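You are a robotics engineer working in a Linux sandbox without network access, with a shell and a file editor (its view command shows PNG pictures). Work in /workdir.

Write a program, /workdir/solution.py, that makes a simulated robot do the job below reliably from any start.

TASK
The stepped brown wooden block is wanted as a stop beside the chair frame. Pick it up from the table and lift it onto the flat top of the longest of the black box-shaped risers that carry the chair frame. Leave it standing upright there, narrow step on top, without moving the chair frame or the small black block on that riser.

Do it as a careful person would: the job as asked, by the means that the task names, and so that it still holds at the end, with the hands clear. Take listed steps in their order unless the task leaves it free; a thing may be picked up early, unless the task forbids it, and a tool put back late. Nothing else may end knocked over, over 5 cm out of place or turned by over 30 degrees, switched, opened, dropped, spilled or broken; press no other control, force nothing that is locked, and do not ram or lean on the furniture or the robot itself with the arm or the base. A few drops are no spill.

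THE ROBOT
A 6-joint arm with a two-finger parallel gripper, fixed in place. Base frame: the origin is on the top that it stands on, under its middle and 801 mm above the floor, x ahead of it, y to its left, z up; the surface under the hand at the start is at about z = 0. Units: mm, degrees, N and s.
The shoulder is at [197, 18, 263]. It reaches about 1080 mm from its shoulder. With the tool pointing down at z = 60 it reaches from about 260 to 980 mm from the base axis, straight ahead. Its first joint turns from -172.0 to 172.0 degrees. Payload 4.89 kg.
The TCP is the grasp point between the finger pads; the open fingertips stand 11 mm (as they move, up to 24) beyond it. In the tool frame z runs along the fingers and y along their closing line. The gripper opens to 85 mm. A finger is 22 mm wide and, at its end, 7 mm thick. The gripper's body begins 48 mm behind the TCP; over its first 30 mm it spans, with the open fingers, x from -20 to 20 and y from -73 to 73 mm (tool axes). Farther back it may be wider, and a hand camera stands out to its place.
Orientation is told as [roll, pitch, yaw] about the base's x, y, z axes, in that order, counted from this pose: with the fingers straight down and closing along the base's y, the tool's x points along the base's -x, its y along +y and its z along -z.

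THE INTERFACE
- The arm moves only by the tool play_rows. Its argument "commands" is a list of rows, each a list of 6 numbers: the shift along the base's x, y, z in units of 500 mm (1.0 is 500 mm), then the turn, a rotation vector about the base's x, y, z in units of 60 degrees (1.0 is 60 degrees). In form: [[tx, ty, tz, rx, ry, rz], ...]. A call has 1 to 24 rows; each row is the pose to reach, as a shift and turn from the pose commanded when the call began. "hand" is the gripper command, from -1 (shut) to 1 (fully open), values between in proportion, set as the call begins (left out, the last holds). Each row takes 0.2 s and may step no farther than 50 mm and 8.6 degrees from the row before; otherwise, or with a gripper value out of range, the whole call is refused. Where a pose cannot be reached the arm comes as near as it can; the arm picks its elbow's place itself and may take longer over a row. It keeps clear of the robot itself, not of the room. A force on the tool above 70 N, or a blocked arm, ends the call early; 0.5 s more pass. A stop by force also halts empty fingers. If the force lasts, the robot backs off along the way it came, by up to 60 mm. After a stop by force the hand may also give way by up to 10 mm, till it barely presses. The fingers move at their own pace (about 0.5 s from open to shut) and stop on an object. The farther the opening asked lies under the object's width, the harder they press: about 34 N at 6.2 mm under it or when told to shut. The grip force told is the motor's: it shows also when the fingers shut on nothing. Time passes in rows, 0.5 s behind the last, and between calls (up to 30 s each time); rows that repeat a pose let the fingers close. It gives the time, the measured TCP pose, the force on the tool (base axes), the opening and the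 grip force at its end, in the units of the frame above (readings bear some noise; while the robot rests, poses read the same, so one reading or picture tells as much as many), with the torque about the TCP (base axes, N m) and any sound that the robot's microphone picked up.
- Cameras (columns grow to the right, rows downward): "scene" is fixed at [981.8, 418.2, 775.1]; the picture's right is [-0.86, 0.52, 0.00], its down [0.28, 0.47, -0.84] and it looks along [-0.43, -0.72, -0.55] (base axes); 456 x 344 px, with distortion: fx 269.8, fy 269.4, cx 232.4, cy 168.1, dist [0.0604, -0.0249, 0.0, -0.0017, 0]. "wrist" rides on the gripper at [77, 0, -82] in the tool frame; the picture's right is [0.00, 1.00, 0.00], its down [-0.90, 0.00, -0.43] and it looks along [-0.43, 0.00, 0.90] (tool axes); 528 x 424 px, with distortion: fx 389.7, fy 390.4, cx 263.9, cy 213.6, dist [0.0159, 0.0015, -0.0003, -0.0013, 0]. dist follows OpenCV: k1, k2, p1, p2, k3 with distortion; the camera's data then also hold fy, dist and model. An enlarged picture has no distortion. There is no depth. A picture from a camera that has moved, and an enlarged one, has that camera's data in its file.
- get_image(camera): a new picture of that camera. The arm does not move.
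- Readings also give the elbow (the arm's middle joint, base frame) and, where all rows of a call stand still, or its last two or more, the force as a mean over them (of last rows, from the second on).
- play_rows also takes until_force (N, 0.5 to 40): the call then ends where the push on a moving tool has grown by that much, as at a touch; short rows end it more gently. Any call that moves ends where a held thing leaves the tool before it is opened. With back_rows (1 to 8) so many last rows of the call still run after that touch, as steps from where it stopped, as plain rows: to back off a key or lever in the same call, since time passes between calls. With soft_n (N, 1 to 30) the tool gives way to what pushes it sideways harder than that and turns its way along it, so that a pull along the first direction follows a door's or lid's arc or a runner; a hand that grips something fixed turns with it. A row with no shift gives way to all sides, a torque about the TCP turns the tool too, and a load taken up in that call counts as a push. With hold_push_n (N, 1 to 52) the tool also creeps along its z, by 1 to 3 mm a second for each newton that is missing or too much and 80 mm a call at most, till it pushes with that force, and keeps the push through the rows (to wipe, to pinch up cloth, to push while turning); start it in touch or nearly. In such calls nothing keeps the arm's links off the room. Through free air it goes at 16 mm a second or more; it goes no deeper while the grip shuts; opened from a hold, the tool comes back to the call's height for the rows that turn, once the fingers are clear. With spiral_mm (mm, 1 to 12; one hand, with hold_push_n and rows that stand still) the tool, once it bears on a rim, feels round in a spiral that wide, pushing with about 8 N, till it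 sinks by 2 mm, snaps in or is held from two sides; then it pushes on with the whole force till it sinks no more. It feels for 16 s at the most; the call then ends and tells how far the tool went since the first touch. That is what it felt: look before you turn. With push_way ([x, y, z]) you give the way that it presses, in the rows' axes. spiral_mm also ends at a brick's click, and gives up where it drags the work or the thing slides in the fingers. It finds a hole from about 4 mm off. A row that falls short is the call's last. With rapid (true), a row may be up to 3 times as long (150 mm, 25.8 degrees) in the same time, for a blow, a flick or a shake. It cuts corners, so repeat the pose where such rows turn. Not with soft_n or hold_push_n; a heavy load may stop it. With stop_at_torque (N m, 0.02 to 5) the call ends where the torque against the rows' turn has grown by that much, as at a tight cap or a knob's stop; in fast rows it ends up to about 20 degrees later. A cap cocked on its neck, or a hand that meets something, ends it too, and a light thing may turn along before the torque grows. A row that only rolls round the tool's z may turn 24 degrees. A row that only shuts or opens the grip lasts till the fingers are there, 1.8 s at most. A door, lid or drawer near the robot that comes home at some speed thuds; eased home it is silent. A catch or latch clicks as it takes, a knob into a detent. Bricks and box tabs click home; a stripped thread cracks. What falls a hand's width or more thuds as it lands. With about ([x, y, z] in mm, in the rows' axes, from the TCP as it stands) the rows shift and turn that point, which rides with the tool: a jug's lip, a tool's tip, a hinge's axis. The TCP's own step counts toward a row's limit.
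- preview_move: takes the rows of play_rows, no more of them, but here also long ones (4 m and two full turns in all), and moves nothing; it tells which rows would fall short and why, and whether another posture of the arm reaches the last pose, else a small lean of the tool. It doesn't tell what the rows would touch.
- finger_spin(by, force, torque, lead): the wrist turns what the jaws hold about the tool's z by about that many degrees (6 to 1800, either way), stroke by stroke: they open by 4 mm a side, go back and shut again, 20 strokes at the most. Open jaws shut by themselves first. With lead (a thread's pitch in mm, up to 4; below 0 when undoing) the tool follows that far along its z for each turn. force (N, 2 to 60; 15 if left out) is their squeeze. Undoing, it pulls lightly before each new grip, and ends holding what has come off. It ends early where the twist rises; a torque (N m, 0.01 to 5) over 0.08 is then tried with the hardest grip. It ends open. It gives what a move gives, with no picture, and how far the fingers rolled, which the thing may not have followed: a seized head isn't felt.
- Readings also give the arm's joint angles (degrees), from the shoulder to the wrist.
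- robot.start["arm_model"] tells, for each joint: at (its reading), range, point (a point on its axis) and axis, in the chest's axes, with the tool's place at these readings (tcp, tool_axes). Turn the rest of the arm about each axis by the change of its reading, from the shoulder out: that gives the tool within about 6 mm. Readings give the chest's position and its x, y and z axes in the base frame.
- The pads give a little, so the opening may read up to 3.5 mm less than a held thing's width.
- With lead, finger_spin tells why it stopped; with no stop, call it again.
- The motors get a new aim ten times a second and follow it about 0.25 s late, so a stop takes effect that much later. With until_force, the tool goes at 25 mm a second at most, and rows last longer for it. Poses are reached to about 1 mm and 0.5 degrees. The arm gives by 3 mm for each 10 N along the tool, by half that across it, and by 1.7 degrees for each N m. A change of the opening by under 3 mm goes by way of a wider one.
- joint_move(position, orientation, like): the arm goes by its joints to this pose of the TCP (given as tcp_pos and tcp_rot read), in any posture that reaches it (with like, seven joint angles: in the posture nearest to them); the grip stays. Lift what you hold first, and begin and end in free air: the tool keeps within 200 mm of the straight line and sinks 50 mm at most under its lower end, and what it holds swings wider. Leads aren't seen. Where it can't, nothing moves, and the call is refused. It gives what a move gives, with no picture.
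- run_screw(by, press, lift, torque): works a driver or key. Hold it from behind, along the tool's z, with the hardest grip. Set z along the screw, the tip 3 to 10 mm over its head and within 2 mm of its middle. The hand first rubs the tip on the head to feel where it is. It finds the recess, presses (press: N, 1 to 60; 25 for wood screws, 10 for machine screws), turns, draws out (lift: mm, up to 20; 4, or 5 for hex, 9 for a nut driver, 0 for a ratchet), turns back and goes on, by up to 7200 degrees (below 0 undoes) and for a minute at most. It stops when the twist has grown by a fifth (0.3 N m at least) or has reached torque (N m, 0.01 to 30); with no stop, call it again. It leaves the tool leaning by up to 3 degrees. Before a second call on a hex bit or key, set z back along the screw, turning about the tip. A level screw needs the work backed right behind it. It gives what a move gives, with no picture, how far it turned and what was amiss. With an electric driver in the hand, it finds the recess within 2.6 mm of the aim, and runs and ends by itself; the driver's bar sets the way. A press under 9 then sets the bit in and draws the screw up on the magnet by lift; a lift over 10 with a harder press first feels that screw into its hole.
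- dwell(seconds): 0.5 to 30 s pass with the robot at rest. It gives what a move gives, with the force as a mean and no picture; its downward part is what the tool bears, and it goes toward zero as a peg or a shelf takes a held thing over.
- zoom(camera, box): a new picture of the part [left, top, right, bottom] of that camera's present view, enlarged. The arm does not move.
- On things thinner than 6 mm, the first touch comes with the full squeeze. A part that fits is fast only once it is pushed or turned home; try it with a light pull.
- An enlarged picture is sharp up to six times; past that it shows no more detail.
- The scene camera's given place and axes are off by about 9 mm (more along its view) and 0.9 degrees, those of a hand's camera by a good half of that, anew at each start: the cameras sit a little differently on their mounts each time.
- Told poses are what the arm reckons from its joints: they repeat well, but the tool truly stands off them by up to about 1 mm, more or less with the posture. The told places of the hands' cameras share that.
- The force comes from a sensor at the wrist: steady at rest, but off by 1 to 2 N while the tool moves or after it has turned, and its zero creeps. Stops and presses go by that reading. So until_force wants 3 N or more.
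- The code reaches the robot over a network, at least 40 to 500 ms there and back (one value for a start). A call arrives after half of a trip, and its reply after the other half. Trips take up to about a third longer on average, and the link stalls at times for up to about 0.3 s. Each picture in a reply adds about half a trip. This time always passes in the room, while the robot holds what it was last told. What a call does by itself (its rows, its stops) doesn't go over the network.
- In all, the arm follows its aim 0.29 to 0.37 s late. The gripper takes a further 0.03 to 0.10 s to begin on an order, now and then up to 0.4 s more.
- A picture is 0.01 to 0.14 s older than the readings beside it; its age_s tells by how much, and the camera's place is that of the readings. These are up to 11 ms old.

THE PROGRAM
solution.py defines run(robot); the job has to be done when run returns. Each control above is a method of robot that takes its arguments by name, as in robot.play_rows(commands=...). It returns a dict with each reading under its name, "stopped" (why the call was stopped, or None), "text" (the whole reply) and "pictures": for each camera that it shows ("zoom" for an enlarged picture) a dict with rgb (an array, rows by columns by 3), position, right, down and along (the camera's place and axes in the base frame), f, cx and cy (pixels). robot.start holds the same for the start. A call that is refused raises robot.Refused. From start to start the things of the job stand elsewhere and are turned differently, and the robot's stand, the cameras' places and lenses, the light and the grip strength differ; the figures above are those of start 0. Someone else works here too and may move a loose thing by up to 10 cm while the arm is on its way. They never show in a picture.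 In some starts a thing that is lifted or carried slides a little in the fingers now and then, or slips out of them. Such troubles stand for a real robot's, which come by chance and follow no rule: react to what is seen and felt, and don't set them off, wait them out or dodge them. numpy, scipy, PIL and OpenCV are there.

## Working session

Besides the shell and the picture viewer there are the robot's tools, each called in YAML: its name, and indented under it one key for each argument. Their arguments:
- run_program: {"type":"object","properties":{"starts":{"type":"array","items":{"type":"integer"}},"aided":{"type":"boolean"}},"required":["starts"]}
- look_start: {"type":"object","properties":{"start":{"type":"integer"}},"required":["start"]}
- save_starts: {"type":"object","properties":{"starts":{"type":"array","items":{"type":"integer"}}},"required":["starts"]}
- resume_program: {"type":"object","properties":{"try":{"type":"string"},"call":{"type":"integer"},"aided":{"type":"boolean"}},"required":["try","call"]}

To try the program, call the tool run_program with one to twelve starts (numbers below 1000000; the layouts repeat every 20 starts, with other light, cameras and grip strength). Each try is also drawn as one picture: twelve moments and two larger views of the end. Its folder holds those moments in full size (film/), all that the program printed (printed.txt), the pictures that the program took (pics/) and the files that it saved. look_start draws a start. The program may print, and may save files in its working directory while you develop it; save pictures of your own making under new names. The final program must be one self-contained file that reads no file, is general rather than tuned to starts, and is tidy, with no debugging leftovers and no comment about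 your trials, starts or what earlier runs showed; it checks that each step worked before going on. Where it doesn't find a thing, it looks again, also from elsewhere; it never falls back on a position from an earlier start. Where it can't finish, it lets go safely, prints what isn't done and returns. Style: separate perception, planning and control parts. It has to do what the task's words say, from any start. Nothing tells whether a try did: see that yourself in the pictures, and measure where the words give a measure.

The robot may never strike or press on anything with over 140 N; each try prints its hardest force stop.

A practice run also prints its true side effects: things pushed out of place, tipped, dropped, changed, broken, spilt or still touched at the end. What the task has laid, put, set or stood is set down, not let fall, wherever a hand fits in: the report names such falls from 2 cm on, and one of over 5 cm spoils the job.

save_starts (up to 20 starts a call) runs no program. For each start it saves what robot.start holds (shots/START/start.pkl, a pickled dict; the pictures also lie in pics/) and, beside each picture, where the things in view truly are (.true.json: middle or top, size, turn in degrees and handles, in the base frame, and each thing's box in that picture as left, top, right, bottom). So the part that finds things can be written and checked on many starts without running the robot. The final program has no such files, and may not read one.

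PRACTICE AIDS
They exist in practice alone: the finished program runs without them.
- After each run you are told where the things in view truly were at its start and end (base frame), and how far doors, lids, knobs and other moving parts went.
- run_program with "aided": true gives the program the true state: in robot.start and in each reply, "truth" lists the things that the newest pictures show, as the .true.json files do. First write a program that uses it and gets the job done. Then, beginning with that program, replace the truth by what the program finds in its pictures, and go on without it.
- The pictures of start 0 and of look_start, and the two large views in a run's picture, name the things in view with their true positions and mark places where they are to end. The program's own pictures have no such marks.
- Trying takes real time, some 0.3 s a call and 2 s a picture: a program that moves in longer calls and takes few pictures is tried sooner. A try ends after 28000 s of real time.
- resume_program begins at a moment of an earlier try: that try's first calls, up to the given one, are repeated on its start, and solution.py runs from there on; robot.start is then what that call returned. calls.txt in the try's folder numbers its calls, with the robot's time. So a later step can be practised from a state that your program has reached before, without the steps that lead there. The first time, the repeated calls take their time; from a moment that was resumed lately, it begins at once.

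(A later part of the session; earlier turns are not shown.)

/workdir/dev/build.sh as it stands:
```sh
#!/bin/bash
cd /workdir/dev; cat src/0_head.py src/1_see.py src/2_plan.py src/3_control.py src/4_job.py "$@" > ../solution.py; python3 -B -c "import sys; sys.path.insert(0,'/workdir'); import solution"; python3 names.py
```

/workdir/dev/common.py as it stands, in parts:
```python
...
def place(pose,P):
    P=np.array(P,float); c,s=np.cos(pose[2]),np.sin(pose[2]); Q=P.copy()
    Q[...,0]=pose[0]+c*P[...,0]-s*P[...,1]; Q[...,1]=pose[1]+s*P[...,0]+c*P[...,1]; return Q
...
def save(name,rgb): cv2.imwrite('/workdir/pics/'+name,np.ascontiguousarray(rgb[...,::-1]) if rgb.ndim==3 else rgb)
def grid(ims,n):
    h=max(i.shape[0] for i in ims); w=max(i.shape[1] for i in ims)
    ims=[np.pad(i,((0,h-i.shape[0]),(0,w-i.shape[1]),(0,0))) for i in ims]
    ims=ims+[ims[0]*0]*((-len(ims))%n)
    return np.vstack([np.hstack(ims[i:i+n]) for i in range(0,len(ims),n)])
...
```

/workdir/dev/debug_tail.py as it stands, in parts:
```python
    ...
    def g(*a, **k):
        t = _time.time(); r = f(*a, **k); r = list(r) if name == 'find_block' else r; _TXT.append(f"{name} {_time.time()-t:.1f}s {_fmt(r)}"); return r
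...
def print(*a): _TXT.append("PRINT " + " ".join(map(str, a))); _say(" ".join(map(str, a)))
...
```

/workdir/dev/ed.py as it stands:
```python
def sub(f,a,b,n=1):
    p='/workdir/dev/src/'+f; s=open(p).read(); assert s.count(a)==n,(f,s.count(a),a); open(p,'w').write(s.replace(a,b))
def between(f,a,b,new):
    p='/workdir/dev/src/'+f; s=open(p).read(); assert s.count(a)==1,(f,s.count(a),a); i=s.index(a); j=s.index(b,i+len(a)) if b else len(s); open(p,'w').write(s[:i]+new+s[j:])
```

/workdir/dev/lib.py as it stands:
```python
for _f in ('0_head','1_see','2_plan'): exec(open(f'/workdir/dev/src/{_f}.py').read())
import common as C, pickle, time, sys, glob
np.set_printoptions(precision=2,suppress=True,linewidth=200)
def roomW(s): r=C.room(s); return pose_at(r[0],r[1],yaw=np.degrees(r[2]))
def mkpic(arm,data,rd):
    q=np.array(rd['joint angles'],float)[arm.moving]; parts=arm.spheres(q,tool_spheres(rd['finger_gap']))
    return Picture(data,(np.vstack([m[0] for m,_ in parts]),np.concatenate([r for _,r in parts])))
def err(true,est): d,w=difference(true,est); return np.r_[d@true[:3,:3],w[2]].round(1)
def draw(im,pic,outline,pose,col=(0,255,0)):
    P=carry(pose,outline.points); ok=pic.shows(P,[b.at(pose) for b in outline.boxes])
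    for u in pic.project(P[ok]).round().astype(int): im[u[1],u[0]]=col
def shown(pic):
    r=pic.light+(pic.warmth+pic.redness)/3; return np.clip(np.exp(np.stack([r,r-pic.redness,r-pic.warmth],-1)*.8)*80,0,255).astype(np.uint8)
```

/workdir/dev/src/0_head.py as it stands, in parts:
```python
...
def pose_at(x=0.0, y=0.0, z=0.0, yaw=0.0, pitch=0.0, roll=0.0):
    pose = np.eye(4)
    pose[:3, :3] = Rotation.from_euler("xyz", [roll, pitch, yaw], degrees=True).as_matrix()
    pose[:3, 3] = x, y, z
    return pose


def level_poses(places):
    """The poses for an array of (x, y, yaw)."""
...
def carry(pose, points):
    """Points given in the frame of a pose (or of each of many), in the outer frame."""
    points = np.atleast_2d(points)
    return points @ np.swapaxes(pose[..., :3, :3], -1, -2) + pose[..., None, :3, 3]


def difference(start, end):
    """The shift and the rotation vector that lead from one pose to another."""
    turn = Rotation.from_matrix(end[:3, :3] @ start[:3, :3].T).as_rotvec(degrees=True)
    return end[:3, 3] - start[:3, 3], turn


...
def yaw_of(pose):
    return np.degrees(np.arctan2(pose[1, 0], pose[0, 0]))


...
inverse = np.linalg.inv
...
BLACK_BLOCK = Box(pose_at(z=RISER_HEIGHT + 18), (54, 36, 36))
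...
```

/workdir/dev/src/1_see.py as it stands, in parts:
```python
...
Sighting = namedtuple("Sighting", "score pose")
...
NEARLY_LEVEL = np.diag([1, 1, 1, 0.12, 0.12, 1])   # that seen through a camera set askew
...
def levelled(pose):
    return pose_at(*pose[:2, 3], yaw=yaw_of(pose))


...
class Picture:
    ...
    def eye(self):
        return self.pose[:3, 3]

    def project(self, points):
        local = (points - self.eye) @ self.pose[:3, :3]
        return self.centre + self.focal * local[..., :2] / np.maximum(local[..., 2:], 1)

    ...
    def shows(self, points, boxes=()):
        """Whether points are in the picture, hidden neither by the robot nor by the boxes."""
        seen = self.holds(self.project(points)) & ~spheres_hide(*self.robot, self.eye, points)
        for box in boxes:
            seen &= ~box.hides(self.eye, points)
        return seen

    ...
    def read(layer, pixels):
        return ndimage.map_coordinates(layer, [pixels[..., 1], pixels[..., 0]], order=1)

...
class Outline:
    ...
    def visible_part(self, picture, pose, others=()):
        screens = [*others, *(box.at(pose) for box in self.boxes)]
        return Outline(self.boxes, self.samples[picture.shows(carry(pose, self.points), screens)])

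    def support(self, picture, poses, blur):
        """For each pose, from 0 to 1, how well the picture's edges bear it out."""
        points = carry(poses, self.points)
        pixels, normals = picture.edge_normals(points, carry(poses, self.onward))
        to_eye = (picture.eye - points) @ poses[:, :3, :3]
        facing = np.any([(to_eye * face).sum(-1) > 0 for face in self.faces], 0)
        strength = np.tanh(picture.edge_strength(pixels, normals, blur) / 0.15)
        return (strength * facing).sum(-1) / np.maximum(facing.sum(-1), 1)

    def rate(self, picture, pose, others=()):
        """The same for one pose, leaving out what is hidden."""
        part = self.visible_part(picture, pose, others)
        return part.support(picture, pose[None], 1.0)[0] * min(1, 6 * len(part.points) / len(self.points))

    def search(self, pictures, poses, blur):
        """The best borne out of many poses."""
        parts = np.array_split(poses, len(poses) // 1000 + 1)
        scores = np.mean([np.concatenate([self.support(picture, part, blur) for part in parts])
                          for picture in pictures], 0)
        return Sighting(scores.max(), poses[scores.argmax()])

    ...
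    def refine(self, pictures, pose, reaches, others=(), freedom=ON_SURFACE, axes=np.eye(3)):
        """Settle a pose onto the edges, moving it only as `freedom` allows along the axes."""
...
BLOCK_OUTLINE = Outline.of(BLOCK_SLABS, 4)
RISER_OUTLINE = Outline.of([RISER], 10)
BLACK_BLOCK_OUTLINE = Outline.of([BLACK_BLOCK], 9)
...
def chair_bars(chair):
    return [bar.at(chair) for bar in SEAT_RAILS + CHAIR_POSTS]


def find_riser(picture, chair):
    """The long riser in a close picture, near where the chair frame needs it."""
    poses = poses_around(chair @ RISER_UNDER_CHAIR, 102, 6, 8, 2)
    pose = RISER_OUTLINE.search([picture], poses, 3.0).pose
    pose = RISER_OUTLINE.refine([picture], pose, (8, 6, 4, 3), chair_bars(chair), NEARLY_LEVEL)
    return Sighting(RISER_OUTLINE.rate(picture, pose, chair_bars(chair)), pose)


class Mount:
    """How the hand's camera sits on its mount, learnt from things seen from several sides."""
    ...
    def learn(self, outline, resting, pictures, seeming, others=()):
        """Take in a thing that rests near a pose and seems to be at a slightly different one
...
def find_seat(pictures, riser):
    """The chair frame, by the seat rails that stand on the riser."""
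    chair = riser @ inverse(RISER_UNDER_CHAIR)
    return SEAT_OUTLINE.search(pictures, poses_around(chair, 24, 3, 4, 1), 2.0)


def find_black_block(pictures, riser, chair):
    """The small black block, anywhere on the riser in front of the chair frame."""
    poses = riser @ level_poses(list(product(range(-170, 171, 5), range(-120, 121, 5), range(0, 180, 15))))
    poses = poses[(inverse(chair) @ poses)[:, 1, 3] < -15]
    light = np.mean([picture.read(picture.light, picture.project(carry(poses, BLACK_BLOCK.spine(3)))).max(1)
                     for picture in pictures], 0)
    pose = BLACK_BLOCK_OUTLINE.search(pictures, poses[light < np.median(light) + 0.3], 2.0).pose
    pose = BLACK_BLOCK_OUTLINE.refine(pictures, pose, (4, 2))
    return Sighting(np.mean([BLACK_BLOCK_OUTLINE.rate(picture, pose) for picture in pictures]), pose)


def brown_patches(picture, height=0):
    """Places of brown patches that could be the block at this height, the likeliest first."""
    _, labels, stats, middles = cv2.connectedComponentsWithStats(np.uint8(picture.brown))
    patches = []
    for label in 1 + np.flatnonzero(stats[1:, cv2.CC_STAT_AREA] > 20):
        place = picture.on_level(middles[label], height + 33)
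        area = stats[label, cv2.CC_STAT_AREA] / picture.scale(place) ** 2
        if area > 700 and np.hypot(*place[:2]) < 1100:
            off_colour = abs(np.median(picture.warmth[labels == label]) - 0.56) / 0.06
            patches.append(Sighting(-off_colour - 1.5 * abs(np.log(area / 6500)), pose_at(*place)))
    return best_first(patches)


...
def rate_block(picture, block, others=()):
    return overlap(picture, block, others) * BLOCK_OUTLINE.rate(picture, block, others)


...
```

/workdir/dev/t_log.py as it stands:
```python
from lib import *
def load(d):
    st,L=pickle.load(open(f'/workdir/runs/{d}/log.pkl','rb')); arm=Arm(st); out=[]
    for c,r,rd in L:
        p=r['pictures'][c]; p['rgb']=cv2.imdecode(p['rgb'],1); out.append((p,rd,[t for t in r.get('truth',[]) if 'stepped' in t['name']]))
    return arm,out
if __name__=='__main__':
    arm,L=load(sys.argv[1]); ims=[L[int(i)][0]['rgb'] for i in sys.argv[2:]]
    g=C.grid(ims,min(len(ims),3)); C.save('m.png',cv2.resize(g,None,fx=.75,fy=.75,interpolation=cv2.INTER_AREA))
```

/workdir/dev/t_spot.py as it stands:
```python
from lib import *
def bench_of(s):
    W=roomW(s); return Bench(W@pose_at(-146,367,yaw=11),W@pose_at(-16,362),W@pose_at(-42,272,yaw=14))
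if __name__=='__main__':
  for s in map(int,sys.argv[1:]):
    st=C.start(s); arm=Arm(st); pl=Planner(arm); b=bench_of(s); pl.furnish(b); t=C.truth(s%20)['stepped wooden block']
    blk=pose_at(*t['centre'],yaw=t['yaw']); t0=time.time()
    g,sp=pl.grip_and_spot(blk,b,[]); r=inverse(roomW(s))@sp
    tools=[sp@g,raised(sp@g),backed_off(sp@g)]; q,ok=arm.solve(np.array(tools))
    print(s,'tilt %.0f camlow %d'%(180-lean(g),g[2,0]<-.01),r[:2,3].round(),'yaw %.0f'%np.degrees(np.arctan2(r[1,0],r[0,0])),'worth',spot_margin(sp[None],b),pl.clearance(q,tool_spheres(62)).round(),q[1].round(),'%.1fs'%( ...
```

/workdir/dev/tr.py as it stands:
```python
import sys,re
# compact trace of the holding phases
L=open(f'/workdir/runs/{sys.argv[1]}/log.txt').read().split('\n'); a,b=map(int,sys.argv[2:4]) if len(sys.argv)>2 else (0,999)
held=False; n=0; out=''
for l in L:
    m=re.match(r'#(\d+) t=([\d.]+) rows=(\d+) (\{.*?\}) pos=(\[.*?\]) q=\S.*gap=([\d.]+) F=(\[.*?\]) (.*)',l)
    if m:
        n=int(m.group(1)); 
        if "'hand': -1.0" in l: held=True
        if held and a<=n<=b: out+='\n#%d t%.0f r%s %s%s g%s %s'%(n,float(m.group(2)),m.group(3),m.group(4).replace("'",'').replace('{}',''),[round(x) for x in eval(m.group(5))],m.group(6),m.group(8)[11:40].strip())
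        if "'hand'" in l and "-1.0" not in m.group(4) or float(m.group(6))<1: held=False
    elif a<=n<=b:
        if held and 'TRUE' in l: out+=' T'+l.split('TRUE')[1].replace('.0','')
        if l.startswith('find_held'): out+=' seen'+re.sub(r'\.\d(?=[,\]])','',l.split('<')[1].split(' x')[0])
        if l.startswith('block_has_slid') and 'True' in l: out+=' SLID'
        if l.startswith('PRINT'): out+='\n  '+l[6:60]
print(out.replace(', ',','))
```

View /workdir/pics/m.png

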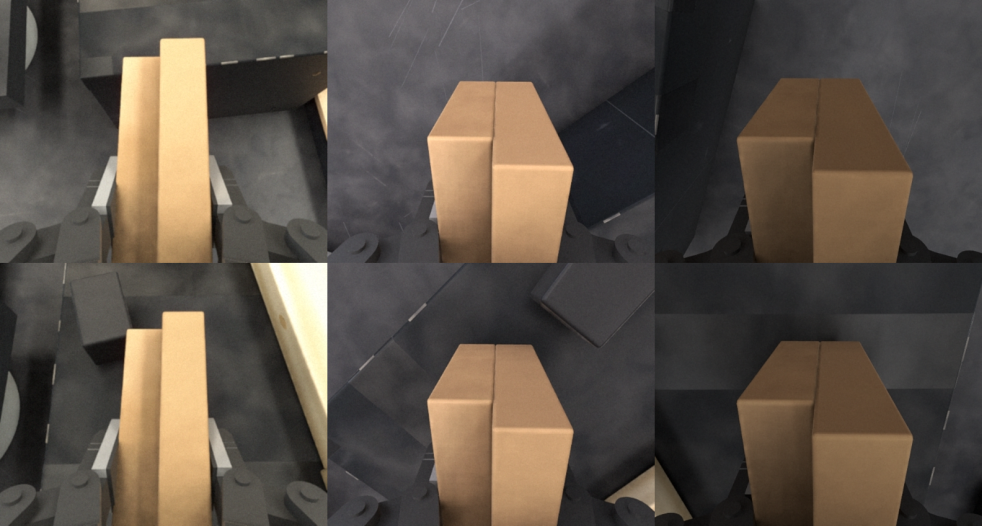

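```bash
cd /workdir/dev; awk 'length>110 {print FILENAME": "FNR": "$0}' src/*.py; cat > margins.py <<'EOF'
import sys,re,glob
for d in sorted(glob.glob(f'/workdir/runs/{sys.argv[1]}_start*')):
    T=open(d+'/log.txt').read(); g=lambda n:[float(x) for x in re.findall(n+r' [\d.]+s \[*<([\d.]+)',T)]
    L=T.split('\n'); there=[float(re.search(r'<([\d.]+)',L[i-1]).group(1)) for i,l in enumerate(L) if l.startswith('block_is_there')]
    F=max(max(abs(v) for v in eval(f)) for f in re.findall(r'F=(\[.*?\])',T))
    tr=[eval(x) for x in re.findall(r'TRUE (\[.*?\])',T.split("'hand': -1.0")[0])]; mv=max(abs(a-b) for t in tr for a,b in zip(t,tr[0])) if tr else 0
    print(d.split('start')[1],'chair',g('find_chair'),'riser',g('find_riser'),'seat',g('find_seat'),'blk',g('find_black_block'),'find',min(g('find_block')),'looks',T.count('find_block'),'there',min(there),'held',min(g('find_held_block')),'F',F,'moved' if mv>3 else '')
EOF
python3 margins.py 016; ./build.sh debug_tail.py
```

```text
src/1_see.py: 401:         found.append(Sighting(rate_block(picture, pose, others) / (1 + (shift / 30) ** 2 + (turn / 12) ** 2), pose))
src/1_see.py: 438:     slipped = BLOCK_OUTLINE.visible_part(picture, planned).search([picture], tool @ slips @ inverse(grip), 4.0)
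1 chair [0.66] riser [0.74, 0.79] seat [0.57] blk [0.62] find 0.71 looks 4 there 0.78 held 0.66 F 6.6 
11 chair [0.64] riser [0.49, 0.48, 0.56, 0.61] seat [0.59] blk [0.59] find 0.64 looks 4 there 0.77 held 0.86 F 6.0 
12 chair [0.63] riser [0.59, 0.76] seat [0.56] blk [0.56] find 0.45 looks 4 there 0.84 held 0.84 F 6.0 
13 chair [0.6] riser [0.74, 0.75] seat [0.55] blk [0.52] find 0.67 looks 4 there 0.87 held 0.91 F 5.5 
14 chair [0.59] riser [0.8, 0.79] seat [0.64] blk [0.55] find 0.66 looks 4 there 0.84 held 0.83 F 2.7 
19 chair [0.59] riser [0.63, 0.59] seat [0.52] blk [0.52] find 0.7 looks 4 there 0.89 held 0.86 F 4.3 
24 chair [0.75] riser [0.64, 0.79] seat [0.57] blk [0.56] find 0.72 looks 4 there 0.79 held 0.6 F 3.3 
9 chair [0.55] riser [0.65, 0.58] seat [0.54] blk [0.5] find 0.68 looks 8 there 0.83 held 0.51 F 6.8 
```

run_program:
  starts: [20,21,22,23,25,26,27,28,29,30,31,32]
  aided: true

```text
start 20: the program ran to its end; ended at 99 s after 36 calls; force stops 0; side effects: none; picture: runs/020_start20/film.png
truly, at the start (base frame, mm): stepped wooden block middle [606.0, 124.0, 37.0], turned 159.0 degrees; chair frame middle [409.0, -646.0, 366.0], turned 146.0 degrees; long stop block middle [403.0, -505.0, 178.0], turned 149.0 degrees
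truly, at the end (base frame, mm): stepped wooden block middle [313.0, -455.0, 197.0], turned 14.0 degrees; long riser top top [382.0, -523.0, 159.0], turned 135.0 degrees; chair frame middle [409.0, -646.0, 366.0], turned 146.0 degrees; long stop block middle [403.0, -505.0, 178.0], turned 149.0 degrees; long riser block middle [321.0, -550.0, 80.0], turned 135.0 degrees
[upright>riser] DONE

start 21: the program ran to its end; ended at 108 s after 38 calls; force stops 0; side effects: none; picture: runs/020_start21/film.png
truly, at the start (base frame, mm): stepped wooden block middle [367.0, -181.0, 37.0], turned -117.0 degrees; long riser top top [-40.0, 300.0, 159.0], turned 0.0 degrees; chair frame middle [-146.0, 367.0, 366.0], turned 11.0 degrees; long stop block middle [-42.0, 272.0, 178.0], turned 14.0 degrees; long spacer block middle [500.0, -150.0, 25.0], turned 0.0 degrees
truly, at the end (base frame, mm): stepped wooden block middle [50.0, 316.0, 197.0], turned -2.0 degrees; long riser top top [-40.0, 300.0, 159.0], turned 0.0 degrees; chair frame middle [-146.0, 367.0, 366.0], turned 11.0 degrees; long stop block middle [-42.0, 272.0, 178.0], turned 14.0 degrees; long riser block middle [-16.0, 362.0, 80.0], turned 0.0 degrees
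[upright>riser] DONE

start 22: the program ran to its end; ended at 100 s after 41 calls; force stops 0; side effects: none; picture: runs/020_start22/film.png
truly, at the start (base frame, mm): stepped wooden block middle [406.0, -178.0, 37.0], turned 149.0 degrees; long riser top top [-40.0, 300.0, 159.0], turned 0.0 degrees; chair frame middle [-146.0, 367.0, 366.0], turned 11.0 degrees; long stop block middle [-42.0, 272.0, 178.0], turned 14.0 degrees; long spacer block middle [500.0, -150.0, 25.0], turned 0.0 degrees
truly, at the end (base frame, mm): stepped wooden block middle [49.0, 315.0, 197.0], turned -178.0 degrees; chair frame middle [-146.0, 367.0, 366.0], turned 11.0 degrees; long stop block middle [-42.0, 272.0, 178.0], turned 14.0 degrees; long riser block middle [-16.0, 362.0, 80.0], turned 0.0 degrees
[upright>riser] DONE

start 23: the program ran to its end; ended at 83 s after 34 calls; force stops 0; side effects: none; picture: runs/020_start23/film.png
truly, at the start (base frame, mm): stepped wooden block middle [605.0, 109.0, 37.0], turned 49.0 degrees; long riser top top [382.0, -523.0, 159.0], turned 135.0 degrees; chair frame middle [409.0, -646.0, 366.0], turned 146.0 degrees; long stop block middle [403.0, -505.0, 178.0], turned 149.0 degrees; long riser block middle [321.0, -550.0, 80.0], turned 135.0 degrees
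truly, at the end (base frame, mm): stepped wooden block middle [317.0, -461.0, 197.0], turned 5.0 degrees; long riser top top [382.0, -523.0, 159.0], turned 135.0 degrees; chair frame middle [409.0, -646.0, 366.0], turned 146.0 degrees; long stop block middle [403.0, -505.0, 178.0], turned 149.0 degrees; long riser block middle [321.0, -550.0, 80.0], turned 135.0 degrees
[upright>riser] DONE

start 25: the program ran to its end; ended at 96 s after 39 calls; force stops 0; side effects: none; picture: runs/020_start25/film.png
truly, at the start (base frame, mm): stepped wooden block middle [306.0, -228.0, 37.0], turned 56.0 degrees; long riser top top [-40.0, 300.0, 159.0], turned 0.0 degrees; chair frame middle [-146.0, 367.0, 366.0], turned 11.0 degrees; long stop block middle [-42.0, 272.0, 178.0], turned 14.0 degrees; long spacer block middle [500.0, -150.0, 25.0], turned 0.0 degrees
truly, at the end (base frame, mm): stepped wooden block middle [47.0, 313.0, 197.0], turned -3.0 degrees; chair frame middle [-146.0, 367.0, 366.0], turned 11.0 degrees; long stop block middle [-42.0, 272.0, 178.0], turned 14.0 degrees; long riser block middle [-16.0, 362.0, 80.0], turned 0.0 degrees
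[upright>riser] DONE

start 26: the program ran to its end; ended at 95 s after 40 calls; force stops 0; side effects: none; picture: runs/020_start26/film.png
truly, at the start (base frame, mm): stepped wooden block middle [301.0, -230.0, 37.0], turned -152.0 degrees; long riser top top [-40.0, 300.0, 159.0], turned 0.0 degrees; chair frame middle [-146.0, 367.0, 366.0], turned 11.0 degrees; long stop block middle [-42.0, 272.0, 178.0], turned 14.0 degrees
truly, at the end (base frame, mm): stepped wooden block middle [51.0, 307.0, 197.0], turned -178.0 degrees; chair frame middle [-146.0, 367.0, 366.0], turned 11.0 degrees; long stop block middle [-42.0, 272.0, 178.0], turned 14.0 degrees; long riser block middle [-16.0, 362.0, 80.0], turned 0.0 degrees
[upright>riser] DONE

start 27: the program ran to its end; ended at 88 s after 34 calls; force stops 0; side effects: none; picture: runs/020_start27/film.png
truly, at the start (base frame, mm): stepped wooden block middle [557.0, -30.0, 37.0], turned 63.0 degrees; long riser top top [382.0, -523.0, 159.0], turned 135.0 degrees; chair frame middle [409.0, -646.0, 366.0], turned 146.0 degrees; long stop block middle [403.0, -505.0, 178.0], turned 149.0 degrees; long spacer block middle [318.0, 177.0, 25.0], turned 135.0 degrees
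truly, at the end (base frame, mm): stepped wooden block middle [318.0, -461.0, 197.0], turned 5.0 degrees; long riser top top [382.0, -523.0, 159.0], turned 135.0 degrees; chair frame middle [409.0, -646.0, 366.0], turned 146.0 degrees; long stop block middle [403.0, -505.0, 178.0], turned 149.0 degrees; long riser block middle [321.0, -550.0, 80.0], turned 135.0 degrees
[upright>riser] DONE

start 28: the program ran to its end; ended at 97 s after 39 calls; force stops 0; side effects: none; picture: runs/020_start28/film.png
truly, at the start (base frame, mm): stepped wooden block middle [354.0, -209.0, 37.0], turned 59.0 degrees; long riser top top [-40.0, 300.0, 159.0], turned 0.0 degrees; chair frame middle [-146.0, 367.0, 366.0], turned 11.0 degrees; long stop block middle [-42.0, 272.0, 178.0], turned 14.0 degrees
truly, at the end (base frame, mm): stepped wooden block middle [50.0, 313.0, 197.0], turned -178.0 degrees; long riser top top [-40.0, 300.0, 159.0], turned 0.0 degrees; chair frame middle [-146.0, 367.0, 366.0], turned 11.0 degrees; long stop block middle [-42.0, 272.0, 178.0], turned 14.0 degrees; long riser block middle [-16.0, 362.0, 80.0], turned 0.0 degrees
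[upright>riser] DONE

start 29: the program ran to its end; ended at 114 s after 51 calls; force stops 0; side effects: none; picture: runs/020_start29/film.png
truly, at the start (base frame, mm): stepped wooden block middle [403.0, 96.0, 37.0], turned 96.0 degrees; long riser top top [346.0, -488.0, 159.0], turned 135.0 degrees; chair frame middle [374.0, -611.0, 366.0], turned 146.0 degrees; long stop block middle [368.0, -470.0, 178.0], turned 149.0 degrees; long riser block middle [286.0, -515.0, 80.0], turned 135.0 degrees
truly, at the end (base frame, mm): stepped wooden block middle [277.0, -422.0, 197.0], turned 15.0 degrees; long riser top top [346.0, -488.0, 159.0], turned 135.0 degrees; chair frame middle [374.0, -611.0, 366.0], turned 146.0 degrees; long stop block middle [368.0, -470.0, 178.0], turned 149.0 degrees; long riser block middle [286.0, -515.0, 80.0], turned 135.0 degrees
[upright>riser] left [upright>riser] DONE

start 30: the program ran to its end; ended at 101 s after 40 calls; force stops 0; side effects: none; picture: runs/020_start30/film.png
truly, at the start (base frame, mm): stepped wooden block middle [331.0, -246.0, 37.0], turned -13.0 degrees; long riser top top [-40.0, 300.0, 159.0], turned 0.0 degrees; chair frame middle [-146.0, 367.0, 366.0], turned 11.0 degrees; long stop block middle [-42.0, 272.0, 178.0], turned 14.0 degrees; long spacer block middle [500.0, -150.0, 25.0], turned 0.0 degrees
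truly, at the end (base frame, mm): stepped wooden block middle [39.0, 320.0, 197.0], turned -3.0 degrees; long riser top top [-40.0, 300.0, 159.0], turned 0.0 degrees; chair frame middle [-146.0, 367.0, 366.0], turned 11.0 degrees; long stop block middle [-42.0, 272.0, 178.0], turned 14.0 degrees; long riser block middle [-16.0, 362.0, 80.0], turned 0.0 degrees
[upright>riser] DONE

start 31: the program ran to its end; ended at 157 s after 62 calls; force stops 0; side effects: none; picture: runs/020_start31/film.png
truly, at the start (base frame, mm): stepped wooden block middle [385.0, -176.0, 37.0], turned -121.0 degrees; long riser top top [-40.0, 300.0, 159.0], turned 0.0 degrees; chair frame middle [-146.0, 367.0, 366.0], turned 11.0 degrees; long stop block middle [-42.0, 272.0, 178.0], turned 14.0 degrees; long riser block middle [-16.0, 362.0, 80.0], turned 0.0 degrees
truly, at the end (base frame, mm): stepped wooden block middle [26.0, 291.0, 197.0], turned -159.0 degrees; chair frame middle [-146.0, 367.0, 366.0], turned 11.0 degrees; long stop block middle [-49.0, 269.0, 178.0], turned 19.0 degrees; long riser block middle [-16.0, 362.0, 80.0], turned 0.0 degrees
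[upright>riser] regrip [upright>riser] DONE

start 32: the program ran to its end; ended at 137 s after 70 calls; force stops 0; side effects: none; picture: runs/020_start32/film.png
truly, at the start (base frame, mm): stepped wooden block middle [488.0, 18.0, 37.0], turned 96.0 degrees; chair frame middle [374.0, -681.0, 366.0], turned 146.0 degrees; long stop block middle [368.0, -540.0, 178.0], turned 149.0 degrees
truly, at the end (base frame, mm): stepped wooden block middle [277.0, -493.0, 197.0], turned 14.0 degrees; long riser top top [346.0, -559.0, 159.0], turned 135.0 degrees; chair frame middle [374.0, -681.0, 366.0], turned 146.0 degrees; long stop block middle [368.0, -540.0, 178.0], turned 149.0 degrees; long riser block middle [286.0, -585.0, 80.0], turned 135.0 degrees
[upright>riser] regrip [upright>riser] regrip [upright>riser] DONE
```

```bash
cd /workdir/dev; python3 margins.py 020; python3 tr.py 020_start31 | cut -c1-130; grep -e find_riser -e find_seat -e find_black -e "^learn" -e onto_riser -e carry_route ../runs/020_start31/log.txt | cut -c1-210;  grep -e find_black ../runs/020_start30/log.txt
```

```text
20 chair [0.6] riser [0.73, 0.77] seat [0.57] blk [0.57] find 0.45 looks 4 there 0.79 held 0.88 F 3.8 
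21 chair [0.73] riser [0.83, 0.61] seat [0.59] blk [0.64] find 0.76 looks 4 there 0.8 held 0.93 F 7.1 
22 chair [0.51] riser [0.78, 0.85] seat [0.6] blk [0.66] find 0.75 looks 4 there 0.8 held 0.88 F 5.5 
23 chair [0.58] riser [0.74, 0.67] seat [0.57] blk [0.5] find 0.69 looks 4 there 0.79 held 0.88 F 4.3 
25 chair [0.67] riser [0.82, 0.58] seat [0.58] blk [0.48] find 0.67 looks 4 there 0.8 held 0.91 F 10.1 
26 chair [0.67] riser [0.89, 0.82] seat [0.64] blk [0.63] find 0.69 looks 4 there 0.8 held 1.0 F 6.0 
27 chair [0.6] riser [0.71, 0.74] seat [0.56] blk [0.58] find 0.35 looks 4 there 0.81 held 0.82 F 4.1 
28 chair [0.71] riser [0.84, 0.8] seat [0.59] blk [0.62] find 0.71 looks 4 there 0.82 held 0.94 F 7.2 
29 chair [0.66] riser [0.62, 0.58] seat [0.52] blk [0.51] find 0.71 looks 6 there 0.82 held 0.82 F 4.3 
30 chair [0.72] riser [0.84, 0.85] seat [0.56] blk [0.69] find 0.48 looks 4 there 0.79 held 0.67 F 4.0 
31 chair [0.72] riser [0.74, 0.53, 0.82] seat [0.58] blk [0.43] find 0.72 looks 6 there 0.8 held 0.62 F 3.5 
32 chair [0.57] riser [0.67, 0.74] seat [0.56] blk [0.57] find 0.72 looks 8 there 0.79 held 0.69 F 4.1 

  The block rests upright; it is to go upright to [27.0,
#23 t78 r3 {hand: -1.0}[393,-165,53] g37.6 
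#24 t79 r2 [392,-165,77] g37.6  T [385,-176,61] yaw -120 tilt 1 seen1.00 [384,-174,60]
#26 t84 r16 [270,279,78] g38.4  T [255,264,40] yaw -143 tilt 11 seen0.62 [261,273,64]
  Setback: the block has slid in the fingers and needs a
#28 t86 r3 {hand: -1.0}[270,279,78] g38.4 
#29 t87 r16 {until_force: 4}[270,279,78] g38.4 row 2: the force on the tool
#30 t89 r3 {hand: 0.46}[270,279,78] g62.4 
  The block rests upright; it is to go upright to [27.0,
#43 t124 r3 {hand: -1.0}[270,266,53] g37.2 
#44 t126 r2 [269,266,77] g37.2  T [258,257,62] yaw -142 tilt 1 seen1.00 [256,258,61]
#46 t128 r3 [270,289,78] g37.2  T [257,283,62] yaw -153 tilt 1 seen1.00 [256,284,61]
#48 t131 r6 [269,290,237] g37.2  T [256,283,221] yaw -153 tilt 1 seen1.00 [255,285,221]
#50 t134 r9 [39,296,237] g37.2  T [26,291,222] yaw -159 tilt 1 seen1.00 [25,293,221]
#52 t136 r1 [39,296,237] g37.2 
#53 t138 r9 {until_force: 4}[39,296,213] g37.2 row 9: the force on the tool T [26,291,197] yaw -159 tilt 1 seen1.00 [25,293,197]
#55 t141 r3 {hand: 0.46}[39,296,213] g62.4 
  Done: the block stands upright on the long riser,besi
find_riser 1.3s <0.74 [-21.6, 361.4, 1.8] x[1.0, -0.02, -0.0] up[-0.0, 0.01, 1.0]>
find_riser 1.9s <0.53 [-24.9, 368.3, -1.6] x[1.0, -0.01, -0.01] up[-0.01, 0.01, 1.0]>
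find_riser 5.0s <0.82 [-22.3, 361.3, 1.7] x[1.0, -0.02, -0.0] up[-0.0, 0.01, 1.0]>
learn 0.1s [-20.1, 358.2, 0.0] x[1.0, -0.02, 0.0] up[0.0, 0.0, 1.0]
find_seat 1.0s <0.58 [-165.4, 381.1, 0.0] x[0.99, 0.12, 0.0] up[0.0, 0.0, 1.0]>
find_black_block 2.1s <0.43 [-179.3, 359.0, 0.0] x[0.99, 0.17, 0.0] up[0.0, 0.0, 1.0]>
learn 0.3s [385.5, -175.8, 37.0] x[-0.53, -0.85, 0.0] up[0.0, 0.0, 1.0]
carry_route 0.8s [385, -176, 62] > [252, 196, 62] > [252, 201, 112] > [257, 292, 112] > [256, 293, 222] > [27, 292, 222]
onto_riser 12.3s Move(grip [-12.9, 0.0, 15.3] x[0.77, -0.0, 0.64] up[0.64, 0.0, -0.77] target [26.8, 291.5, 197.0] x[-0.94, -0.33, 0.0] up[0.0, 0.0, 1.0])
carry_route 4.2s [385, -176, 62] > [258, 273, 62] > [256, 275, 222] > [27, 292, 222]
onto_riser 4.7s Move(grip [-12.9, 0.0, 15.3] x[0.77, -0.0, 0.64] up[0.64, 0.0, -0.77] target [26.8, 291.5, 197.0] x[-0.94, -0.33, 0.0] up[0.0, 0.0, 1.0])
learn 0.1s [259.0, 258.3, 37.0] x[-0.8, -0.6, 0.0] up[0.0, 0.0, 1.0]
carry_route 1.1s [259, 258, 62] > [258, 283, 62] > [257, 284, 222] > [27, 292, 222]
onto_riser 1.4s Move(grip [-12.9, 0.0, 15.3] x[0.77, -0.0, 0.64] up[0.64, 0.0, -0.77] target [26.8, 291.5, 197.0] x[-0.94, -0.33, 0.0] up[0.0, 0.0, 1.0])
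find_black_block 1.4s <0.69 [-48.2, 262.9, 0.0] x[0.96, 0.27, 0.0] up[0.0, 0.0, 1.0]>
```

```bash
cd /workdir/dev; python3 t_log.py 020_start31 1 2 3; cat > t_err.py <<'EOF'
from t_spot import *
import re,glob
for d in sorted(sum([glob.glob(f'/workdir/runs/{a}_start*') for a in sys.argv[1:]],[])):
    s=int(d.split('start')[1]); T=open(d+'/log.txt').read(); b=bench_of(s%20); out=[]
    for n,k,t in (('learn',0,b.riser),('find_seat',-1,b.chair),('find_black_block',-1,b.black_block)):
        p,x=map(eval,re.findall('\n'+n+r' [\d.]+s (?:<[\d.]+ )?(\[.*?\]) x(\[.*?\])',T)[k]); e=inverse(t)@pose_at(*p,yaw=np.degrees(np.arctan2(x[1],x[0]))); out.append('%d,%d,%d'%(*e[:2,3].round(),round((yaw_of(e)+90)%180-90)))
    print(s,' '.join(out),end=' | ')
EOF
python3 t_err.py 015 016 020
```

```text
2 -2,0,-1 13,-2,-1 -4,-1,2 | 3 -1,0,0 -2,0,-1 -3,0,0 | 4 0,1,0 0,2,-1 0,1,0 | 8 -2,0,-1 13,-3,-1 -5,0,2 | 1 1,1,0 16,-3,-1 0,-1,2 | 11 1,-7,-1 2,-6,-2 -3,-5,-1 | 12 -1,2,0 -1,2,-1 -1,2,0 | 13 -1,1,0 -1,3,-2 -2,2,0 | 14 -3,-1,0 -4,1,-1 -5,0,-1 | 19 1,-1,0 1,-1,-1 1,-1,0 | 24 -1,1,0 2,-1,-1 -2,2,0 | 9 0,1,0 -3,4,-2 -1,1,0 | 20 2,1,-1 2,2,-1 -1,1,-1 | 21 -1,2,-1 -4,4,1 -2,3,0 | 22 -2,0,-1 10,-2,-1 -4,-1,2 | 23 0,0,0 0,0,-1 -1,0,0 | 25 -4,-1,-1 4,-2,-1 -3,1,3 | 26 0,0,0 15,-2,-1 -2,-1,2 | 27 -2,-1,0 -2,-1,-1 -3,-1,-1 | 28 -1,0,0 14,-3,-1 -2,-2,2 | 29 0,-1,0 -1,-4,0 0,-1,0 | 30 -5,-7,0 -18,16,-4 -8,-7,2 | 31 -4,-4,-1 -16,18,-4 -112,118,-4 | 32 0,0,0 -1,1,-1 -1,0,0 | 
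```

View /workdir/pics/m.png

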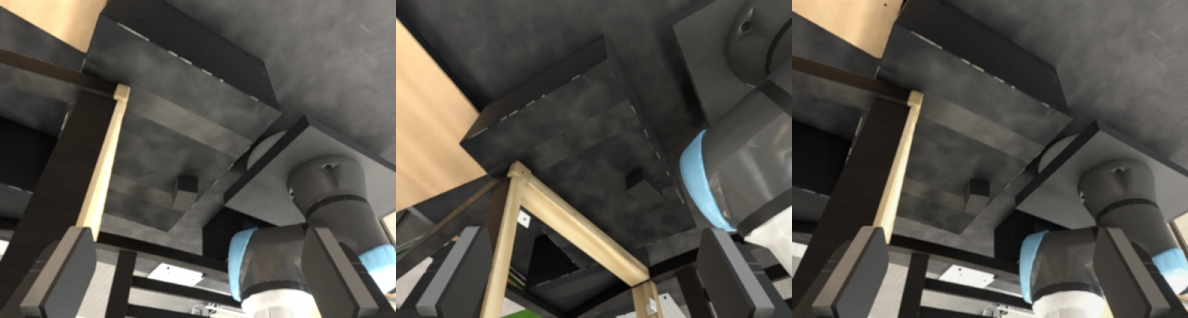

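```bash
cd /workdir/dev; cat > /tmp/e6.py <<'EOF'
import sys; sys.path.insert(0,'/workdir/dev')
from ed import *
between('1_see.py','    def support(self, picture, poses, blur):','        points = carry(poses, self.points)','''    def support(self, picture, poses, blur):
        """For each pose, from 0 to 1, how well the picture's edges bear it out."""
        if len(poses) > 1000:
            return np.concatenate([self.support(picture, half, blur) for half in np.array_split(poses, 2)])
''')
between('1_see.py','        parts = np.array_split(poses, len(poses) // 1000 + 1)','        return Sighting(scores.max()','''        scores = np.mean([self.support(picture, poses, blur) for picture in pictures], 0)
''')
between('1_see.py','def find_black_block(','def brown_patches','''def find_black_block(pictures, riser, chair):
    """The small black block, anywhere on the riser in front of the chair frame. It shows by its
    edges and its dark sides. The score tells by how much it beats every other place."""
    poses = riser @ level_poses(list(product(range(-170, 171, 5), range(-120, 121, 5), range(0, 180, 15))))
    poses = poses[(inverse(chair) @ poses)[:, 1, 3] < -15]
    sides = np.array([(1, 0, -0.3), (-1, 0, -0.3), (0, 1, -0.3), (0, -1, -0.3)]) * BLACK_BLOCK.half
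    sides = carry(poses @ BLACK_BLOCK.pose, sides)
    scores = 0
    for picture in pictures:
        light = picture.read(picture.light, picture.project(sides))
        light -= np.median(light)
        dark = np.clip(0.5 - light.min(1), 0.3, 1) * (light.max(1) < 0.5)
        in_sight = picture.shows(sides.mean(1), chair_bars(chair))
        scores = scores + BLACK_BLOCK_OUTLINE.support(picture, poses, 2.0) * dark * in_sight
    pose = poses[scores.argmax()]
    elsewhere = np.linalg.norm(poses[:, :2, 3] - pose[:2, 3], axis=1) > 55
    lead = 1 - scores[elsewhere].max() / max(scores.max(), 1e-6)
    return Sighting(lead, BLACK_BLOCK_OUTLINE.refine(pictures, pose, (4, 2)))


''')
sub('1_see.py','''        found.append(Sighting(rate_block(picture, pose, others) / (1 + (shift / 30) ** 2 + (turn / 12) ** 2), pose))
''','''        misfit = 1 + (shift / 30) ** 2 + (turn / 12) ** 2
        found.append(Sighting(rate_block(picture, pose, others) / misfit, pose))
''')
sub('1_see.py','''    slipped = BLOCK_OUTLINE.visible_part(picture, planned).search([picture], tool @ slips @ inverse(grip), 4.0)
''','''    part = BLOCK_OUTLINE.visible_part(picture, planned)
    slipped = part.search([picture], tool @ slips @ inverse(grip), 4.0)
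''')
EOF
python3 /tmp/e6.py; ./build.sh debug_tail.py
cat > t_blk.py <<'EOF'
from t_log import *
from t_spot import bench_of
import glob,re
for d in sorted(sum([glob.glob(f'/workdir/runs/{a}_start*') for a in sys.argv[1:]],[])):
    d=d.split('/')[-1]; s=int(d.split('start')[1]); arm,L=load(d); b=bench_of(s%20); n=open(f'/workdir/runs/{d}/log.txt').read().count('find_riser')
    P=[mkpic(arm,p,rd) for p,rd,_ in L if p['rgb'].shape[0]>400][:2]; R=[find_riser(p,b.chair) for p in P]
    r=Mount().learn(RISER_OUTLINE,levelled(R[-1].pose),P,[x.pose for x in R],chair_bars(b.chair)); se=find_seat(P,r); k=find_black_block(P,r,se.pose)
    f=lambda t,p:'%d,%d,%d'%(*(inverse(t)@p)[:2,3].round(),round((yaw_of(inverse(t)@p)+90)%180-90))
    print(s,'%.2f %.2f d%d'%(R[0].score,R[1].score,np.linalg.norm(P[0].eye-P[1].eye)),'a%d'%np.linalg.norm(difference(P[0].pose,P[1].pose)[1]),f(b.riser,r),f(b.black_block,k.pose),'lead %.2f'%k.score,flush=True)
EOF
(python3 t_blk.py 020 015 > /tmp/a.txt & python3 t_blk.py 014 016 > /tmp/b.txt; wait); paste /tmp/a.txt /tmp/b.txt
```

```text
2 0.82 0.74 d103 a18 -2,0,0 -4,-1,2 lead 0.31	2 0.82 0.58 d276 a60 -1,0,0 -3,0,1 lead 0.48
3 0.71 0.78 d243 a60 -1,0,0 -3,0,0 lead 0.49	3 0.72 0.80 d244 a59 -1,-1,0 -3,0,-1 lead 0.50
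4 0.69 0.71 d300 a75 0,2,0 0,1,0 lead 0.51	4 0.69 0.71 d299 a75 0,1,0 0,1,0 lead 0.51
8 0.87 0.81 d58 a15 -1,0,-1 -4,-1,2 lead 0.13	5 0.87 0.61 d238 a45 2,1,-1 -1,2,0 lead 0.38
20 0.74 0.77 d237 a59 2,1,-1 -1,1,-1 lead 0.54	6 0.51 0.66 d280 a44 32,-110,3 79,-76,5 lead 0.27
21 0.84 0.62 d284 a60 -1,2,-1 -2,3,0 lead 0.45	7 0.61 0.70 d285 a75 -2,1,0 -2,1,-1 lead 0.49
22 0.80 0.85 d127 a18 -2,0,0 -4,-1,2 lead 0.37	8 0.84 0.84 d137 a30 0,0,-1 -3,-1,1 lead 0.37
23 0.74 0.68 d278 a75 0,0,0 -1,0,1 lead 0.41	9 0.63 0.60 d281 a75 0,1,0 0,1,0 lead 0.47
25 0.82 0.60 d277 a60 -2,1,0 -2,0,1 lead 0.47	1 0.79 0.80 d93 a17 1,1,0 0,-1,3 lead 0.31
26 0.88 0.81 d91 a10 0,0,0 -2,-1,2 lead 0.18	11 0.48 0.48 d1 a0 -63,-60,-1 -1,-9,2 lead 0.09
27 0.71 0.74 d241 a59 -2,-1,0 -3,-1,-1 lead 0.50	12 0.54 0.76 d234 a59 -1,3,0 -1,3,0 lead 0.53
28 0.85 0.81 d67 a15 -1,0,0 -2,-2,2 lead 0.18	13 0.73 0.75 d274 a74 -1,1,0 -2,2,0 lead 0.45
29 0.62 0.58 d297 a75 0,-1,0 0,-1,0 lead 0.45	14 0.80 0.79 d283 a74 -3,-1,0 -5,0,-1 lead 0.51
30 0.84 0.86 d14 a0 -5,-7,0 -8,-7,2 lead 0.37	19 0.62 0.56 d285 a74 2,-1,0 2,-1,0 lead 0.50
31 0.77 0.54 d278 a60 0,2,0 -1,2,1 lead 0.53	24 0.62 0.79 d229 a59 -1,2,0 -2,2,0 lead 0.56
32 0.67 0.74 d293 a75 0,0,0 -1,0,0 lead 0.51	9 0.65 0.58 d281 a75 0,1,0 -1,1,0 lead 0.48
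```

```bash
cd /workdir/dev; python3 - <<'EOF'
from t_log import *
from t_spot import bench_of
ims=[]
for d,ks in (('014_start6',(0,1)),('016_start11',(0,2,3)),('020_start26',(0,))):
    s=int(d.split('start')[1]); arm,L=load(d); b=bench_of(s%20); W=[x for x in L if x[0]['rgb'].shape[0]>400]
    for k in ks:
        p,rd,_=W[k]; pic=mkpic(arm,p,rd); r=find_riser(pic,b.chair); im=np.uint8(255*(p['rgb']/255)**.6)
        t=RISER_OUTLINE.refine([pic],b.riser,(8,6,4,3),chair_bars(b.chair),NEARLY_LEVEL)
        print(d,k,'%.2f'%r.score,r.pose[:3,3].round(),'from truth %.2f'%RISER_OUTLINE.rate(pic,t,chair_bars(b.chair)),t[:3,3].round(),pic.eye.round(),rd['tcp_rot'])
        for u in pic.project(carry(r.pose,RISER_OUTLINE.visible_part(pic,r.pose,chair_bars(b.chair)).points)): cv2.circle(im,tuple(np.int32(u).tolist()),1,(255,0,0),-1)
        ims.append(im)
C.save('m.png',cv2.resize(C.grid(ims,3),None,fx=.7,fy=.7,interpolation=cv2.INTER_AREA))
EOF
```

```text
014_start6 0 0.51 [-94. 302.  -3.] from truth 0.81 [-23. 360.  -3.] [319. 447. 511.] [0.3, -19.5, -150.4]
014_start6 1 0.66 [-24. 367.  -4.] from truth 0.66 [-24. 367.  -4.] [349. 216. 511.] [-0.1, -20.0, 165.0]
016_start11 0 0.48 [-73. 316.   5.] from truth 0.80 [-10. 361.   2.] [316. 444. 511.] [0.0, -19.6, -149.9]
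016_start11 2 0.57 [-17. 359.   3.] from truth 0.57 [-17. 359.   2.] [257. 172. 559.] [0.1, -9.6, 149.9]
016_start11 3 0.61 [-17. 360.   2.] from truth 0.61 [-17. 360.   2.] [279. 188. 558.] [0.2, -9.6, 149.9]
020_start26 0 0.88 [-15. 366.   3.] from truth 0.88 [-15. 366.   3.] [379. 399. 511.] [0.2, -19.5, -165.1]
```

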